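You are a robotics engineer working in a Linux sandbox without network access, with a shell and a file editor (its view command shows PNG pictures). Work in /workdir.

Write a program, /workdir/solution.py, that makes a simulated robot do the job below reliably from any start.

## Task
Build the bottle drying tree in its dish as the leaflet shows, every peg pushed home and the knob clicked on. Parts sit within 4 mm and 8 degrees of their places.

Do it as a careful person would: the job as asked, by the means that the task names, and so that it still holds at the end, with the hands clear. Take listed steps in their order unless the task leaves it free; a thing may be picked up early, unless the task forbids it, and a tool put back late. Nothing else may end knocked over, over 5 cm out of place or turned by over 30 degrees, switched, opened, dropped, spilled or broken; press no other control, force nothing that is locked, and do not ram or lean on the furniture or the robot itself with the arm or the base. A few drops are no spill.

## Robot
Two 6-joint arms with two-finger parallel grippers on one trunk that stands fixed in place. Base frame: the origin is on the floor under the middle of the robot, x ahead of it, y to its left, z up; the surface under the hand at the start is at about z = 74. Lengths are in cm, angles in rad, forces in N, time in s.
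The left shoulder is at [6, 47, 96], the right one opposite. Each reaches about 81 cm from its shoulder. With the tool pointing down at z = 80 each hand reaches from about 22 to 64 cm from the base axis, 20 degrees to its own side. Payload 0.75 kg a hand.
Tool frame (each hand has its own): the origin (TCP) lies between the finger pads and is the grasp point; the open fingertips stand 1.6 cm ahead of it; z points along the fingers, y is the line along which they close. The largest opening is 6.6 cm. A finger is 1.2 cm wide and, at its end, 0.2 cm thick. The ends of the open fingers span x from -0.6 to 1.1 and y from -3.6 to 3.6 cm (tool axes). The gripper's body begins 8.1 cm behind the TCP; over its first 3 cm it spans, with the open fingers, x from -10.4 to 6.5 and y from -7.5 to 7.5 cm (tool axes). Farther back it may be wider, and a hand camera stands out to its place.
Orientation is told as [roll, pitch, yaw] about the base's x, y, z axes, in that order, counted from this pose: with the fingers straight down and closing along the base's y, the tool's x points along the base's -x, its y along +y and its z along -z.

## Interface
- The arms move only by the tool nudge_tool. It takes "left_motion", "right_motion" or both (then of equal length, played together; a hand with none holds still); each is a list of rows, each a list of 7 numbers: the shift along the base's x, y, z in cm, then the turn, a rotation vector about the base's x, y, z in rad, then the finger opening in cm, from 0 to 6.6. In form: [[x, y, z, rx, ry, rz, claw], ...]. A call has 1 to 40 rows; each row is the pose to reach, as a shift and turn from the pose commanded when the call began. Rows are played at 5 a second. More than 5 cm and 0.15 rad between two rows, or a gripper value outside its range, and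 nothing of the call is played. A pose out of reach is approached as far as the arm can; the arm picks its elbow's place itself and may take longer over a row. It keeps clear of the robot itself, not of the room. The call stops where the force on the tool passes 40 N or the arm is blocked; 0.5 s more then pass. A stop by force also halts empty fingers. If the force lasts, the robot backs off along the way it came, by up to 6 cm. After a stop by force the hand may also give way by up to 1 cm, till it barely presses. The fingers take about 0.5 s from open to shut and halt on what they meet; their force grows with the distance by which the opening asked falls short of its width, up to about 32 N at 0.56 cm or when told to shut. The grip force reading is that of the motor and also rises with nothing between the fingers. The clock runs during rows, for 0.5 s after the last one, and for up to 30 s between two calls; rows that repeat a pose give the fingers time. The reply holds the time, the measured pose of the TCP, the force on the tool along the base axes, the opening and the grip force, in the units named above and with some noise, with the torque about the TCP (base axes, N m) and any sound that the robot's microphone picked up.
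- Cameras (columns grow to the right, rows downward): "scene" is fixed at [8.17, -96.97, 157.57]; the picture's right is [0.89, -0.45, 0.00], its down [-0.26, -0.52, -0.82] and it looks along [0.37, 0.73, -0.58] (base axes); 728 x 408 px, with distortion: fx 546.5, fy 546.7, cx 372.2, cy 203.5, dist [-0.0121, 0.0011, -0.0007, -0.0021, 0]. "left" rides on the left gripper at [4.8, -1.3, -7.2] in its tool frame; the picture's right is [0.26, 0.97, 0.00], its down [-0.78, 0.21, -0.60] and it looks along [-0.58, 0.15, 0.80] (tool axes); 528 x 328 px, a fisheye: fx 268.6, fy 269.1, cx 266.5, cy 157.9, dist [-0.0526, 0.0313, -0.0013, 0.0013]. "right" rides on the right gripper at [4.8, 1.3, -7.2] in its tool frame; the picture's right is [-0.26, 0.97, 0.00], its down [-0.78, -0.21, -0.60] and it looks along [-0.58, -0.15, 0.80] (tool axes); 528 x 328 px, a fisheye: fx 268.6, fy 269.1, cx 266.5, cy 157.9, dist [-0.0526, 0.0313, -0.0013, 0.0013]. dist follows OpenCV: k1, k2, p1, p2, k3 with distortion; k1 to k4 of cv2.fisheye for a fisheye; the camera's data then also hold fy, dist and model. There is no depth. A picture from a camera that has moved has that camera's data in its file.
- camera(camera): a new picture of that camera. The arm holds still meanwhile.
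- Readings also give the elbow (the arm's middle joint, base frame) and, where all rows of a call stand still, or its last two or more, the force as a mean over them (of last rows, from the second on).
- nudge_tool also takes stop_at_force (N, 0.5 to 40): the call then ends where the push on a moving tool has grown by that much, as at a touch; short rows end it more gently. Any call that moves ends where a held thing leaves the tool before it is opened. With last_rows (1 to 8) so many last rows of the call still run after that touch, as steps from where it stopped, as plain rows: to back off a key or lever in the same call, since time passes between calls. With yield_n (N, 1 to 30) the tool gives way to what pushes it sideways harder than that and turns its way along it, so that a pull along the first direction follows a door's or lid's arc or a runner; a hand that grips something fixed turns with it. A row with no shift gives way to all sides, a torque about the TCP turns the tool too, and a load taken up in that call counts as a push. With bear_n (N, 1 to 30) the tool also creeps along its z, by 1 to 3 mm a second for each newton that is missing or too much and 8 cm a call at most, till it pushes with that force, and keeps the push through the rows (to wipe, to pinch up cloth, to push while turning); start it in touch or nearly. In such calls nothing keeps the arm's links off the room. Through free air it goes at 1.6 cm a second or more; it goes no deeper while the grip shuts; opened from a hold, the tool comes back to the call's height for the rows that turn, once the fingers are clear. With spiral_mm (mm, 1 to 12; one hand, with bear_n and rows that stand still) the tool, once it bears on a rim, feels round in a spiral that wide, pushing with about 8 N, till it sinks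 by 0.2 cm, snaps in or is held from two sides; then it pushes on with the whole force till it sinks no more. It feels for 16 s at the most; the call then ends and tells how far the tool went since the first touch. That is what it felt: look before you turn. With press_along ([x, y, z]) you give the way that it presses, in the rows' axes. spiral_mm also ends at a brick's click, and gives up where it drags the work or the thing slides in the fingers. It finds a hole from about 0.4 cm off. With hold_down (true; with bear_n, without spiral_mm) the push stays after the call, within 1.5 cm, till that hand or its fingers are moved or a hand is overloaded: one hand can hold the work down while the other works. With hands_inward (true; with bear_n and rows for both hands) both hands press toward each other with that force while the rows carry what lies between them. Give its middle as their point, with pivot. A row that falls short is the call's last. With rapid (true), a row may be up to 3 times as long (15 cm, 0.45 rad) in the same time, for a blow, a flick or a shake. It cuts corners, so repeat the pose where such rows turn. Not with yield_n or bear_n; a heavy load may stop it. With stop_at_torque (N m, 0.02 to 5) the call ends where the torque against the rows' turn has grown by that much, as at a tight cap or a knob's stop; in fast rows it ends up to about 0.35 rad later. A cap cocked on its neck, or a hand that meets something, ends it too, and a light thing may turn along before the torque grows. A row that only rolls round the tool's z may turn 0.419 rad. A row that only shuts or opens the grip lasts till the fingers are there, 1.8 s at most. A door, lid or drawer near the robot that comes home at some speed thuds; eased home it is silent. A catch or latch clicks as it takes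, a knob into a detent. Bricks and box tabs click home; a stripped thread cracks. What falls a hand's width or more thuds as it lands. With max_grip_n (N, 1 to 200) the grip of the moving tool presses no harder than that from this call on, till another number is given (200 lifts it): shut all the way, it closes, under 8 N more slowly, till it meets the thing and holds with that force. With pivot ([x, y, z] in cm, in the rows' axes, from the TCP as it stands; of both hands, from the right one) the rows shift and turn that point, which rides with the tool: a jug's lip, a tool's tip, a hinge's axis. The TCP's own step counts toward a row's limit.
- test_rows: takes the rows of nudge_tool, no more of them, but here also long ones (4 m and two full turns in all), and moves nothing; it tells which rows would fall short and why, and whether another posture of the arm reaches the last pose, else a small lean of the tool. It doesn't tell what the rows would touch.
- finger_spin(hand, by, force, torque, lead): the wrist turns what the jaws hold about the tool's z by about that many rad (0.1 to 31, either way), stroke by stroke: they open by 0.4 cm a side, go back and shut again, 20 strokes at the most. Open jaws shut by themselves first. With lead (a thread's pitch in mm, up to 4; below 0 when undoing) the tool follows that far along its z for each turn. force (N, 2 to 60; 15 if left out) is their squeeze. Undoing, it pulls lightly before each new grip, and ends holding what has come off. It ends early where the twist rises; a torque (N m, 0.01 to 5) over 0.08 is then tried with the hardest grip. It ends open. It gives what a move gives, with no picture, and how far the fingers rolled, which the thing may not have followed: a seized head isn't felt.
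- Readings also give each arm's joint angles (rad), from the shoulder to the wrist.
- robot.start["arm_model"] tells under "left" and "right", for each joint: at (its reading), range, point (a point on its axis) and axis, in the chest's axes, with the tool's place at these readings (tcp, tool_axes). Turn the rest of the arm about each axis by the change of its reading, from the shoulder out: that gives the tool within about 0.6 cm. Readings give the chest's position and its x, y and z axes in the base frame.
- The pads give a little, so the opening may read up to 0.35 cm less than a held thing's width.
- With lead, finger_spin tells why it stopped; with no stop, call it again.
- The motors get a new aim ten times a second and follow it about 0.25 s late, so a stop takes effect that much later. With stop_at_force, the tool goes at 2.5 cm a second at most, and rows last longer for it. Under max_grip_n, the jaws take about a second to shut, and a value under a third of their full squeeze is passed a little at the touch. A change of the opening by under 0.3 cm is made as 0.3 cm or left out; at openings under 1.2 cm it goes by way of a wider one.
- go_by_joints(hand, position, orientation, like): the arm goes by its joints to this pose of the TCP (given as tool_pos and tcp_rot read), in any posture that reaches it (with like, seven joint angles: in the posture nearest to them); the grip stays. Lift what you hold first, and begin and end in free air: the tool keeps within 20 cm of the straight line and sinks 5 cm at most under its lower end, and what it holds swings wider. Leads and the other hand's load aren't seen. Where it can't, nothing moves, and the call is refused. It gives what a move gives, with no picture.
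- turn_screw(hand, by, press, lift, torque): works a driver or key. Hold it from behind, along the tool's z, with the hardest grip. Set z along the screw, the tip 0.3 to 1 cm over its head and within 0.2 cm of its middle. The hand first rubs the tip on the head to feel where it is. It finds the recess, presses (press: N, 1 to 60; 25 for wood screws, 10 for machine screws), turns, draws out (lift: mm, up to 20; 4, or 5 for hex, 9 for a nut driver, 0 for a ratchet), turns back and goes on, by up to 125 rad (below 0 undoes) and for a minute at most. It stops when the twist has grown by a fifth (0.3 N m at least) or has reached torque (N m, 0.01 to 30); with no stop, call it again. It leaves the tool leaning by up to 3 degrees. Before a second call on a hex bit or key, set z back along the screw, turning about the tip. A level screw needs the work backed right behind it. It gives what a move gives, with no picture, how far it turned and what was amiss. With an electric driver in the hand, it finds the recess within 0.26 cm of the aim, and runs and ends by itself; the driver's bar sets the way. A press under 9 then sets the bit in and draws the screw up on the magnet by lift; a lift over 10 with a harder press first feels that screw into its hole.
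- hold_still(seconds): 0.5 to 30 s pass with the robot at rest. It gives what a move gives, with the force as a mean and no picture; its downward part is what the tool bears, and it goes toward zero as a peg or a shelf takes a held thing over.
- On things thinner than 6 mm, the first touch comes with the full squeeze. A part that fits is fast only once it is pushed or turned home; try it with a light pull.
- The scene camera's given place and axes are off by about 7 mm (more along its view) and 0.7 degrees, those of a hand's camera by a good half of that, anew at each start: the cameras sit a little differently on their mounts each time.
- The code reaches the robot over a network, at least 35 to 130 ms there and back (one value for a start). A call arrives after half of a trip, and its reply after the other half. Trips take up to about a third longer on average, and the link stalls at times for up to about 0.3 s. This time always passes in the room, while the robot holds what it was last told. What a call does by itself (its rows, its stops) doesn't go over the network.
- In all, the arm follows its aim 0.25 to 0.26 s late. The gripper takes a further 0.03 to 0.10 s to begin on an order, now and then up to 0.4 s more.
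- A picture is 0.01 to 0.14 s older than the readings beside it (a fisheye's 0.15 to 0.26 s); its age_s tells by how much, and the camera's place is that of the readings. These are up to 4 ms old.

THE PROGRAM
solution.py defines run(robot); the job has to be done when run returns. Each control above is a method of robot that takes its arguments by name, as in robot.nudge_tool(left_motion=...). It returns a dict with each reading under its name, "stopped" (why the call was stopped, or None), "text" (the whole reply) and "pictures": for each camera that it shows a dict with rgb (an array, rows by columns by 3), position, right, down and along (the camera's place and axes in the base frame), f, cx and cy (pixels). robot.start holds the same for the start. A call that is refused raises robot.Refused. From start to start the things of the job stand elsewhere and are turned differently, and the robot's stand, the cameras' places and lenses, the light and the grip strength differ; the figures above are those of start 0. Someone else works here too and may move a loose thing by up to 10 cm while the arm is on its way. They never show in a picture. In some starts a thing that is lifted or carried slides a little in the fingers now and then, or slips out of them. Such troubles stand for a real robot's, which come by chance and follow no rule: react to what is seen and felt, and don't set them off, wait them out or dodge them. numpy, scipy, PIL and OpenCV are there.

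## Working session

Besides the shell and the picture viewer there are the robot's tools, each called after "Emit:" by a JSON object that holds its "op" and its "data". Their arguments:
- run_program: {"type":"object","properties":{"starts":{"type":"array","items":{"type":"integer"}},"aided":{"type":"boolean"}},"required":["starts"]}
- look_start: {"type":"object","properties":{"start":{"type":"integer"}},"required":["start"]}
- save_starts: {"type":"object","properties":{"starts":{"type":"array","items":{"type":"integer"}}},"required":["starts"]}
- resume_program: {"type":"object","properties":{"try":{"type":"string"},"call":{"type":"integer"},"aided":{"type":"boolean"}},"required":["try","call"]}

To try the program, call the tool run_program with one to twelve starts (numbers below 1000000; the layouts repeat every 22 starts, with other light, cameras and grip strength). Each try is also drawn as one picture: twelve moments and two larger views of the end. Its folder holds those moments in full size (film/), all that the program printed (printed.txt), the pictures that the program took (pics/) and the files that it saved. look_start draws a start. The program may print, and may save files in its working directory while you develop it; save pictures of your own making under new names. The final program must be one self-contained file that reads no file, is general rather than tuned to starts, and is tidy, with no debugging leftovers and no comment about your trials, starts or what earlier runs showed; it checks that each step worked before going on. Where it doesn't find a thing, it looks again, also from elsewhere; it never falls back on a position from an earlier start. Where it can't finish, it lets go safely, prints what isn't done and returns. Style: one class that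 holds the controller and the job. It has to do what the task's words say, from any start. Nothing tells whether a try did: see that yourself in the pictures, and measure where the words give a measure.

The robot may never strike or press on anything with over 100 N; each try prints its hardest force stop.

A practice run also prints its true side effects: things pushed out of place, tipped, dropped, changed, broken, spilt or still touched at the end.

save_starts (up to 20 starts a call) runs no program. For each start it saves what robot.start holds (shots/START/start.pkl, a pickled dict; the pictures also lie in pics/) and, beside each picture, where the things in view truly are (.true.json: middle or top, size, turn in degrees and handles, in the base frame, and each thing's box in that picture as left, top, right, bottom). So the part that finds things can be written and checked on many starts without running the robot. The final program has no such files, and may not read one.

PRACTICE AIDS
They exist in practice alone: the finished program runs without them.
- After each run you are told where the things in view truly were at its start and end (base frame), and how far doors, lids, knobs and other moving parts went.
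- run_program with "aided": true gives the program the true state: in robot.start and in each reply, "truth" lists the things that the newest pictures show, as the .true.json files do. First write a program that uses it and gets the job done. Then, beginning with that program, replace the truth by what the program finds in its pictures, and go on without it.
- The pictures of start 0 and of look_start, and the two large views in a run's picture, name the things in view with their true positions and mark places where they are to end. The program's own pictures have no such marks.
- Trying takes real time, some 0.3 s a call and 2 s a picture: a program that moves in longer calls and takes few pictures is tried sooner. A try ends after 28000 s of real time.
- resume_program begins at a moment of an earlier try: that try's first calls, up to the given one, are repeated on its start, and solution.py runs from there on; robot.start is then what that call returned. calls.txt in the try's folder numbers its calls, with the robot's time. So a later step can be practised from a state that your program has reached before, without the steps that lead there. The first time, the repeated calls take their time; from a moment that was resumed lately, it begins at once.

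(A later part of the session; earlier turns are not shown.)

Emit:
{"op": "run_program", "data": {"starts": [0,1,3,4,6,7,8,10], "aided": true}}

```text
start 0: the program ran to its end; ended at 1079 s after 632 calls; force stops 0; side effects: none; picture: runs/029_start0/film.png
truly, at the start (base frame, cm): bottle tree dish middle [49.5, -4.3, 77.1], turned -78.0 degrees; bottle tree hub middle [56.3, 17.0, 78.5], turned 88.0 degrees; bottle peg middle [41.3, 24.0, 79.1], turned -90.0 degrees; bottle peg middle [49.8, 23.9, 79.1], turned -90.0 degrees; bottle peg middle [58.3, 23.9, 79.1], turned -90.0 degrees; bottle peg middle [41.3, 30.0, 79.1], turned -90.0 degrees; bottle tree hub middle [56.5, -22.1, 78.5], turned -90.0 degrees; bottle peg middle [49.8, 29.9, 79.1], turned -90.0 degrees; bottle peg middle [58.3, 29.9, 79.1], turned -90.0 degrees; bottle peg middle [41.0, -33.0, 79.1], turned -90.0 degrees; bottle peg middle [49.5, -33.1, 79.1], turned -90.0 degrees; bottle tree hub middle [43.6, 14.1, 78.5], turned -105.0 degrees; bottle peg middle [58.0, -33.1, 79.1], turned -90.0 degrees; bottle peg middle [40.9, -39.0, 79.1], turned -90.0 degrees; bottle peg middle [49.4, -39.1, 79.1], turned -90.0 degrees; bottle peg middle [57.9, -39.1, 79.1], turned -90.0 degrees
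truly, at the end (base frame, cm): bottle tree dish middle [46.1, -3.9, 77.1], turned -101.0 degrees; bottle tree hub middle [46.1, -3.9, 81.1], turned 76.0 degrees; bottle peg middle [41.3, 24.0, 79.1], turned -90.0 degrees; bottle peg middle [50.6, -5.0, 82.6], turned 77.0 degrees; bottle peg middle [41.3, 9.1, 76.6], turned -61.0 degrees; bottle tree hub middle [41.0, -7.0, 78.9], turned -60.0 degrees; bottle peg middle [47.3, 0.7, 82.5], turned 129.0 degrees; bottle peg middle [36.1, 5.2, 76.2], turned -123.0 degrees; bottle peg middle [41.5, 8.2, 82.9], turned -70.0 degrees; bottle peg middle [45.0, -8.4, 82.6], turned -51.0 degrees; bottle tree hub middle [39.8, 5.5, 79.3], turned 45.0 degrees; bottle peg middle [58.0, -33.1, 79.1], turned -90.0 degrees; bottle peg middle [36.4, 4.2, 82.5], turned -78.0 degrees; bottle peg middle [41.6, -2.8, 82.5], turned -104.0 degrees; bottle peg middle [57.9, -39.1, 79.1], turned -90.0 degrees; teal stopper cup middle [32.7, -12.4, 76.8], turned 163.0 degrees

start 1: the program ran to its end; ended at 1231 s after 685 calls; force stops 0; side effects: none; picture: runs/029_start1/film.png
truly, at the start (base frame, cm): bottle tree dish middle [52.2, 9.9, 77.1], turned -91.0 degrees; bottle tree hub middle [55.6, 26.6, 78.5], turned -174.0 degrees; bottle peg middle [41.8, 38.6, 79.1], turned -91.0 degrees; bottle peg middle [50.3, 38.4, 79.1], turned -91.0 degrees; bottle peg middle [58.8, 38.2, 79.1], turned -91.0 degrees; bottle peg middle [41.9, 44.6, 79.1], turned -91.0 degrees; bottle tree hub middle [56.3, -7.7, 78.5], turned -91.0 degrees; bottle peg middle [50.4, 44.4, 79.1], turned -91.0 degrees; bottle peg middle [58.9, 44.2, 79.1], turned -91.0 degrees; bottle peg middle [40.5, -18.4, 79.1], turned -91.0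 degrees; bottle peg middle [49.0, -18.6, 79.1], turned -91.0 degrees; bottle tree hub middle [36.4, 15.2, 78.5], turned -70.0 degrees; bottle peg middle [57.5, -18.7, 79.1], turned -91.0 degrees; bottle peg middle [40.4, -24.4, 79.1], turned -91.0 degrees; bottle peg middle [48.9, -24.6, 79.1], turned -91.0 degrees; bottle peg middle [57.4, -24.7, 79.1], turned -91.0 degrees
truly, at the end (base frame, cm): bottle tree dish middle [49.4, 8.2, 77.1], turned -87.0 degrees; bottle tree hub middle [49.4, 8.2, 81.1], turned -178.0 degrees; bottle peg middle [52.7, 11.5, 88.0], turned 68.0 degrees; bottle peg middle [49.3, 12.8, 82.6], turned 179.0 degrees; bottle peg middle [54.0, 8.1, 93.4], turned 86.0 degrees; bottle peg middle [46.1, 11.5, 88.0], turned -156.0 degrees; bottle tree hub middle [49.4, 8.2, 86.5], turned -135.0 degrees; bottle peg middle [54.1, 8.4, 82.6], turned 91.0 degrees; bottle peg middle [49.5, 12.8, 93.4], turned 34.0 degrees; bottle peg middle [49.6, 3.5, 82.6], turned 26.0 degrees; bottle peg middle [44.8, 8.0, 82.6], turned -155.0 degrees; bottle tree hub middle [49.4, 8.2, 91.9], turned 89.0 degrees; bottle peg middle [44.8, 8.3, 93.4], turned -51.0 degrees; bottle peg middle [52.7, 4.9, 88.0], turned 45.0 degrees; bottle peg middle [46.2, 4.9, 88.0], turned -56.0 degrees; bottle peg middle [49.3, 3.6, 93.4], turned -39.0 degrees
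The drying tree is built.

start 3: the program ran to its end; ended at 1228 s after 674 calls; force stops 0; side effects: none; picture: runs/029_start3/film.png
truly, at the start (base frame, cm): bottle tree dish middle [51.2, 2.3, 77.1], turned -90.0 degrees; bottle tree hub middle [53.6, 18.1, 78.5], turned 163.0 degrees; bottle peg middle [40.1, 30.8, 79.1], turned -90.0 degrees; bottle peg middle [48.6, 30.8, 79.1], turned -90.0 degrees; bottle peg middle [57.1, 30.9, 79.1], turned -90.0 degrees; bottle peg middle [40.0, 36.8, 79.1], turned -90.0 degrees; bottle tree hub middle [55.8, -15.1, 78.5], turned -90.0 degrees; bottle peg middle [48.5, 36.8, 79.1], turned -90.0 degrees; bottle peg middle [57.0, 36.9, 79.1], turned -90.0 degrees; bottle peg middle [40.4, -26.2, 79.1], turned -90.0 degrees; bottle peg middle [48.9, -26.2, 79.1], turned -90.0 degrees; bottle tree hub middle [34.2, 6.4, 78.5], turned 126.0 degrees; bottle peg middle [57.4, -26.1, 79.1], turned -90.0 degrees; bottle peg middle [40.4, -32.2, 79.1], turned -90.0 degrees; bottle peg middle [48.9, -32.2, 79.1], turned -90.0 degrees; bottle peg middle [57.4, -32.1, 79.1], turned -90.0 degrees
truly, at the end (base frame, cm): bottle tree dish middle [47.4, 4.7, 77.1], turned -94.0 degrees; bottle tree hub middle [47.4, 4.6, 86.5], turned 132.0 degrees; bottle peg middle [52.0, 4.4, 82.6], turned 21.0 degrees; bottle peg middle [50.8, 7.8, 88.0], turned 132.0 degrees; bottle peg middle [42.7, 4.8, 93.4], turned 72.0 degrees; bottle peg middle [44.2, 8.1, 88.0], turned -138.0 degrees; bottle tree hub middle [47.4, 4.7, 81.1], turned -94.0 degrees; bottle peg middle [47.7, 9.3, 82.6], turned 139.0 degrees; bottle peg middle [47.5, 9.2, 93.4], turned -34.0 degrees; bottle peg middle [42.7, 4.9,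 82.6], turned 31.0 degrees; bottle peg middle [47.1, 0.0, 82.6], turned -40.0 degrees; bottle tree hub middle [47.3, 4.6, 91.9], turned 177.0 degrees; bottle peg middle [52.0, 4.4, 93.4], turned 72.0 degrees; bottle peg middle [50.5, 1.2, 88.0], turned 43.0 degrees; bottle peg middle [43.9, 1.5, 88.0], turned 169.0 degrees; bottle peg middle [47.1, 0.0, 93.4], turned 109.0 degrees
The drying tree is built.

start 4: the program ran to its end; ended at 846 s after 443 calls; force stops 0; side effects: none; picture: runs/029_start4/film.png
truly, at the start (base frame, cm): bottle tree dish middle [37.0, 9.0, 77.1], turned -90.0 degrees; bottle tree hub middle [41.5, 26.5, 78.5], turned -90.0 degrees; bottle peg middle [26.0, 37.5, 79.1], turned -90.0 degrees; bottle peg middle [34.5, 37.5, 79.1], turned -90.0 degrees; bottle peg middle [43.0, 37.5, 79.1], turned -90.0 degrees; bottle peg middle [26.0, 43.5, 79.1], turned -90.0 degrees; bottle tree hub middle [41.5, -8.5, 78.5], turned -90.0 degrees; bottle peg middle [34.5, 43.5, 79.1], turned -90.0 degrees; bottle peg middle [43.0, 43.5, 79.1], turned -90.0 degrees; bottle peg middle [26.0, -19.5, 79.1], turned -90.0 degrees; bottle peg middle [34.5, -19.5, 79.1], turned -90.0 degrees; bottle tree hub middle [23.3, 24.7, 78.5], turned 3.0 degrees; bottle peg middle [43.0, -19.5, 79.1], turned -90.0 degrees; bottle peg middle [26.0, -25.5, 79.1], turned -90.0 degrees; bottle peg middle [34.5, -25.5, 79.1], turned -90.0 degrees; bottle peg middle [43.0, -25.5, 79.1], turned -90.0 degrees
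truly, at the end (base frame, cm): bottle tree dish middle [36.9, 9.4, 77.1], turned -87.0 degrees; bottle tree hub middle [36.9, 9.4, 86.5], turned -133.0 degrees; bottle peg middle [36.8, 14.0, 93.4], turned -142.0 degrees; bottle peg middle [32.3, 9.2, 82.6], turned -154.0 degrees; bottle peg middle [36.7, 14.0, 82.6], turned 116.0 degrees; bottle peg middle [26.0, 43.5, 79.1], turned -90.0 degrees; bottle tree hub middle [36.9, 9.4, 81.1], turned -177.0 degrees; bottle peg middle [33.5, 12.5, 88.0], turned -133.0 degrees; bottle peg middle [40.1, 12.8, 88.0], turned 137.0 degrees; bottle peg middle [37.2, 4.8, 93.4], turned 2.0 degrees; bottle peg middle [37.2, 4.8, 82.6], turned -34.0 degrees; bottle tree hub middle [37.0, 9.4, 91.9], turned 3.0 degrees; bottle peg middle [40.4, 6.3, 88.0], turned 11.0 degrees; bottle peg middle [26.0, -25.5, 79.1], turned -90.0 degrees; bottle peg middle [41.5, 9.7, 82.6], turned 93.0 degrees; bottle peg middle [33.8, 6.0, 88.0], turned -42.0 degrees

start 6: the program ran to its end; ended at 1056 s after 594 calls; force stops 0; side effects: none; picture: runs/029_start6/film.png
truly, at the start (base frame, cm): bottle tree dish middle [42.7, -12.4, 77.1], turned -90.0 degrees; bottle tree hub middle [42.2, 8.7, 78.5], turned -17.0 degrees; bottle peg middle [31.7, 16.1, 79.1], turned -90.0 degrees; bottle peg middle [40.2, 16.1, 79.1], turned -90.0 degrees; bottle peg middle [48.7, 16.1, 79.1], turned -90.0 degrees; bottle peg middle [31.7, 22.1, 79.1], turned -90.0 degrees; bottle tree hub middle [38.6, -32.7, 78.5], turned -82.0 degrees; bottle peg middle [40.2, 22.1, 79.1], turned -90.0 degrees; bottle peg middle [48.7, 22.1, 79.1], turned -90.0 degrees; bottle peg middle [31.6, -40.9, 79.1], turned -90.0 degrees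; bottle peg middle [40.1, -40.9, 79.1], turned -90.0 degrees; bottle tree hub middle [26.1, -3.9, 78.5], turned 36.0 degrees; bottle peg middle [48.6, -40.9, 79.1], turned -90.0 degrees; bottle peg middle [31.6, -46.9, 79.1], turned -90.0 degrees; bottle peg middle [40.1, -46.9, 79.1], turned -90.0 degrees; bottle peg middle [48.6, -46.9, 79.1], turned -90.0 degrees
truly, at the end (base frame, cm): bottle tree dish middle [41.9, -10.5, 77.1], turned -47.0 degrees; bottle tree hub middle [41.9, -10.5, 81.1], turned -47.0 degrees; bottle peg middle [42.1, -5.9, 88.0], turned 177.0 degrees; bottle peg middle [40.2, 16.1, 79.1], turned -91.0 degrees; bottle peg middle [38.7, -7.1, 93.4], turned 131.0 degrees; bottle peg middle [37.2, -10.3, 88.0], turned -131.0 degrees; bottle tree hub middle [41.9, -10.5, 86.5], turned -93.0 degrees; bottle peg middle [38.7, -7.1, 82.6], turned -138.0 degrees; bottle peg middle [38.5, -13.7, 82.6], turned -85.0 degrees; bottle peg middle [45.0, -14.0, 93.4], turned 124.0 degrees; bottle peg middle [45.1, -13.9, 82.6], turned 5.0 degrees; bottle tree hub middle [41.8, -10.5, 91.9], turned -138.0 degrees; bottle peg middle [46.5, -10.7, 88.0], turned 52.0 degrees; bottle peg middle [31.7, -46.9, 79.1], turned -90.0 degrees; bottle peg middle [45.3, -7.3, 82.6], turned 132.0 degrees; bottle peg middle [41.7, -15.2, 88.0], turned -3.0 degrees

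start 7: the program ran to its end; ended at 1251 s after 659 calls; force stops 1, the hardest at 40 N; side effects: none; picture: runs/029_start7/film.png
truly, at the start (base frame, cm): bottle tree dish middle [54.2, 5.4, 77.1], turned 9.0 degrees; bottle tree hub middle [54.5, 25.1, 78.5], turned -171.0 degrees; bottle peg middle [40.2, 31.9, 79.1], turned -90.0 degrees; bottle peg middle [48.7, 32.0, 79.1], turned -90.0 degrees; bottle peg middle [57.2, 32.0, 79.1], turned -90.0 degrees; bottle peg middle [40.2, 37.9, 79.1], turned -90.0 degrees; bottle tree hub middle [46.7, -14.5, 78.5], turned -42.0 degrees; bottle peg middle [48.7, 38.0, 79.1], turned -90.0 degrees; bottle peg middle [57.2, 38.0, 79.1], turned -90.0 degrees; bottle peg middle [40.6, -25.1, 79.1], turned -90.0 degrees; bottle peg middle [49.1, -25.0, 79.1], turned -90.0 degrees; bottle tree hub middle [34.9, 21.2, 78.5], turned -28.0 degrees; bottle peg middle [57.6, -25.0, 79.1], turned -90.0 degrees; bottle peg middle [40.7, -31.1, 79.1], turned -90.0 degrees; bottle peg middle [49.2, -31.0, 79.1], turned -90.0 degrees; bottle peg middle [57.7, -31.0, 79.1], turned -90.0 degrees
truly, at the end (base frame, cm): bottle tree dish middle [50.4, 5.9, 77.1], turned 11.0 degrees; bottle tree hub middle [50.4, 5.9, 86.5], turned 144.0 degrees; bottle peg middle [46.6, 8.7, 88.0], turned -126.0 degrees; bottle peg middle [49.6, 10.5, 82.6], turned 121.0 degrees; bottle peg middle [55.0, 6.6, 93.4], turned -97.0 degrees; bottle peg middle [53.1, 9.7, 88.0], turned 108.0 degrees; bottle tree hub middle [50.4, 5.9, 81.1], turned 10.0 degrees; bottle peg middle [55.0, 6.8, 82.6], turned 86.0 degrees; bottle peg middle [49.7, 10.5, 93.4], turned 74.0 degrees; bottle peg middle [51.1, 1.4, 93.4],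 turned -29.0 degrees; bottle peg middle [54.2, 3.2, 88.0], turned 55.0 degrees; bottle tree hub middle [50.4, 5.9, 91.9], turned 8.0 degrees; bottle peg middle [45.8, 5.1, 82.6], turned -55.0 degrees; bottle peg middle [45.8, 5.3, 93.4], turned -81.0 degrees; bottle peg middle [47.7, 2.2, 88.0], turned -179.0 degrees; bottle peg middle [51.3, 1.4, 82.6], turned -110.0 degrees
The drying tree is built.

start 8: the program ran to its end; ended at 1377 s after 772 calls; force stops 0; side effects: none; picture: runs/029_start8/film.png
truly, at the start (base frame, cm): bottle tree dish middle [47.3, -8.7, 77.1], turned -89.0 degrees; bottle tree hub middle [51.4, 8.9, 78.5], turned -89.0 degrees; bottle peg middle [35.7, 19.6, 79.1], turned -89.0 degrees; bottle peg middle [44.2, 19.8, 79.1], turned -89.0 degrees; bottle peg middle [52.7, 19.9, 79.1], turned -89.0 degrees; bottle peg middle [35.6, 25.6, 79.1], turned -89.0 degrees; bottle tree hub middle [30.8, -24.4, 78.5], turned -102.0 degrees; bottle peg middle [44.1, 25.8, 79.1], turned -89.0 degrees; bottle peg middle [52.6, 25.9, 79.1], turned -89.0 degrees; bottle peg middle [36.9, -37.4, 79.1], turned -89.0 degrees; bottle peg middle [45.4, -37.2, 79.1], turned -89.0 degrees; bottle tree hub middle [31.1, 10.1, 78.5], turned 48.0 degrees; bottle peg middle [37.0, -43.4, 79.1], turned -89.0 degrees; bottle peg middle [45.5, -43.2, 79.1], turned -89.0 degrees; bottle peg middle [54.0, -43.0, 79.1], turned -89.0 degrees; teal stopper cup middle [32.7, -13.0, 77.4], turned -119.0 degrees
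truly, at the end (base frame, cm): bottle tree dish middle [45.9, -6.2, 77.1], turned -85.0 degrees; bottle tree hub middle [45.9, -6.2, 81.1], turned -85.0 degrees; bottle peg middle [49.0, -2.7, 88.0], turned 142.0 degrees; bottle peg middle [45.5, -1.6, 82.6], turned 124.0 degrees; bottle peg middle [50.5, -6.0, 93.4], turned 109.0 degrees; bottle peg middle [42.4, -3.1, 88.0], turned -168.0 degrees; bottle tree hub middle [45.9, -6.2, 91.9], turned -177.0 degrees; bottle peg middle [41.3, -6.6, 82.6], turned -84.0 degrees; bottle peg middle [45.6, -1.6, 93.4], turned 69.0 degrees; bottle peg middle [41.2, -6.5, 93.4], turned -86.0 degrees; bottle peg middle [49.4, -9.3, 88.0], turned 13.0 degrees; bottle tree hub middle [45.9, -6.2, 86.5], turned 138.0 degrees; bottle peg middle [50.5, -5.8, 82.6], turned 97.0 degrees; bottle peg middle [46.0, -10.8, 93.4], turned -141.0 degrees; bottle peg middle [42.8, -9.7, 88.0], turned -40.0 degrees; teal stopper cup middle [45.8, -6.2, 96.2], turned -42.0 degrees
Not in place: 1 x peg.

start 10: the program ran to its end; ended at 1246 s after 710 calls; force stops 0; side effects: none; picture: runs/029_start10/film.png
truly, at the start (base frame, cm): bottle tree dish middle [47.9, -3.5, 77.1], turned -89.0 degrees; bottle tree hub middle [51.6, 17.2, 78.5], turned -84.0 degrees; bottle peg middle [36.6, 24.9, 79.1], turned -89.0 degrees; bottle peg middle [45.1, 25.0, 79.1], turned -89.0 degrees; bottle peg middle [53.6, 25.1, 79.1], turned -89.0 degrees; bottle peg middle [36.6, 30.9, 79.1], turned -89.0 degrees; bottle tree hub middle [31.2, -5.1, 78.5], turned -65.0 degrees; bottle peg middle [45.1, 31.0, 79.1], turned -89.0 degrees; bottle peg middle [53.6, 31.1, 79.1], turned -89.0 degrees; bottle peg middle [37.2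, -32.1, 79.1], turned -89.0 degrees; bottle peg middle [45.7, -32.0, 79.1], turned -89.0 degrees; bottle tree hub middle [31.0, 8.0, 78.5], turned 169.0 degrees; bottle peg middle [54.2, -31.9, 79.1], turned -89.0 degrees; bottle peg middle [37.2, -38.1, 79.1], turned -89.0 degrees; bottle peg middle [45.7, -38.0, 79.1], turned -89.0 degrees; bottle peg middle [54.2, -37.9, 79.1], turned -89.0 degrees
truly, at the end (base frame, cm): bottle tree dish middle [47.7, -3.9, 77.1], turned -86.0 degrees; bottle tree hub middle [47.7, -3.9, 81.1], turned -176.0 degrees; bottle peg middle [43.1, -4.3, 82.6], turned -151.0 degrees; bottle peg middle [47.3, 0.7, 82.6], turned 120.0 degrees; bottle peg middle [52.3, -3.7, 93.4], turned 93.0 degrees; bottle peg middle [47.4, 0.7, 93.4], turned -175.0 degrees; bottle tree hub middle [47.7, -4.0, 91.9], turned 3.0 degrees; bottle peg middle [44.3, -0.8, 88.0], turned -132.0 degrees; bottle peg middle [44.6, -7.4, 88.0], turned -79.0 degrees; bottle peg middle [43.0, -4.2, 93.4], turned -86.0 degrees; bottle tree hub middle [47.7, -3.9, 86.5], turned -132.0 degrees; bottle peg middle [48.1, -8.6, 82.6], turned -139.0 degrees; bottle peg middle [48.0, -8.5, 93.4], turned -158.0 degrees; bottle peg middle [52.3, -3.6, 82.6], turned 30.0 degrees; bottle peg middle [51.1, -7.0, 88.0], turned 48.0 degrees; teal stopper cup middle [47.6, -3.9, 96.2], turned 138.0 degrees
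```

```bash
cd /workdir && ls && wc -l src/* && ls runs | tail -20
```

```text
__pycache__
an1.py
base.py
build.sh
cal1.py
cal2.py
cal3.py
cal4.pkl
cal4.py
cal5.py
cal6.py
cal7.py
cal8.py
cal9.py
d1.txt
d2.txt
dry.py
e1.py
e2.py
e3.py
ed.py
geo.py
kin.py
layouts.py
old
ov
ov.py
pics
rp.py
runs
shots
solution.py
src
start0
t.py
t1.py
t2.py
t3.py
v
vis.py
x.py
x1.py
x2.py
x3.py
x4.py
x5.py
x6.py
x7.py
x8.py
x9.py
xl.py
   334 src/00_head.py
   220 src/10_arms.py
   154 src/15_room.py
   374 src/20_eyes.py
   198 src/25_survey.py
   306 src/30_hands.py
   129 src/35_plans.py
   132 src/40_job.py
   149 src/dev.py
     6 src/zz_run.py
  2002 total
023_start13
023_start17
023_start2
023_start5
024_start19
025_start11
025_start15
025_start19
025_start9
026_start11
027_start11
028_start11
029_start0
029_start1
029_start10
029_start3
029_start4
029_start6
029_start7
029_start8
```

```bash
cd /workdir && for k in 0 4 6 8 10; do echo "=== $k"; grep -E "TROUBLE|LOST|DOWN|END" runs/029_start$k/dev.txt | cut -c1-260; tail -3 runs/029_start$k/printed.txt | cut -c1-200; done
```

```text
=== 0
[88] TROUBLE the hub is not where it was step/add_part/take/expect
[136]   DOWN ['cup(32.7 -12.4 76.8) t21 y163']
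[484] TROUBLE a hub did not stay on its seat step/add_part/assemble/leave/check_seats
[484]   DOWN ['peg(41.3 9.1 76.6) t107 y-61', 'peg(36.1 5.2 76.2) t111 y-123']
[522] TROUBLE a hub is not to be found step/add_part/need
[558] TROUBLE a hub is not to be found step/add_part/need
[594] TROUBLE a hub is not to be found step/add_part/need
[632] TROUBLE a hub is not to be found step/add_part/need
[632] END t=1079 real 1897 {'hub': 1, 'peg': 4, 'cup': 1, 'knob': 1} pegs 4 proud max -0.01 z(78.9 79.3 81.1) true yaws -101 76 dish moved 3.4 -23
=== 4
[443] TROUBLE no peg can be brought to its seat step/add_pegs/need
[443] TROUBLE no peg can be brought to its seat step/add_pegs/need
[443] TROUBLE no peg can be brought to its seat step/add_pegs/need
[443] TROUBLE no peg can be brought to its seat step/add_pegs/need
[443] TROUBLE no peg can be brought to its seat step/add_pegs/need
[443] TROUBLE no peg can be brought to its seat step/add_pegs/need
[443] END t=845 real 1838 {'peg': 2, 'cup': 1, 'knob': 1} pegs 10 proud max 0.02 z(81.1 86.5 91.9) true yaws -87 -177 -133 3 dish moved 0.4 3
=== 6
[594] TROUBLE no peg can be brought to its seat step/add_pegs/need
[594] TROUBLE no peg can be brought to its seat step/add_pegs/need
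[594] TROUBLE no peg can be brought to its seat step/add_pegs/need
[594] TROUBLE no peg can be brought to its seat step/add_pegs/need
[594] TROUBLE no peg can be brought to its seat step/add_pegs/need
[594] TROUBLE no peg can be brought to its seat step/add_pegs/need
[594] END t=1056 real 2396 {'peg': 2, 'cup': 1, 'knob': 1} pegs 10 proud max 0.06 z(81.1 86.5 91.9) true yaws -47 -47 -93 -138 dish moved 2.1 43
=== 8
[692] TROUBLE the knob is not where it was step/add_part/<genexpr>/relay/take/expect
[712] TROUBLE the knob is not where it was step/add_part/take/expect
[772] END t=1377 real 3095 {'peg': 1} pegs 12 proud max 0.04 z(81.1 86.5 91.9) true yaws -85 -85 138 -177 dish moved 2.9 4
Not in place: 1 x peg.
=== 10
[655] TROUBLE the fingers did not get the knob step/add_part/take
[666] TROUBLE the fingers did not get the knob step/add_part/take
[677] TROUBLE the fingers did not get the knob step/add_part/take
[688] TROUBLE the fingers did not get the knob step/add_part/take
[699] TROUBLE the fingers did not get the knob step/add_part/take
[710] TROUBLE the fingers did not get the knob step/add_part/take
[710] END t=1246 real 2664 {'knob': 1} pegs 12 proud max 0.04 z(81.1 86.5 91.9) true yaws -86 -176 -132 3 dish moved 0.4 3
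```

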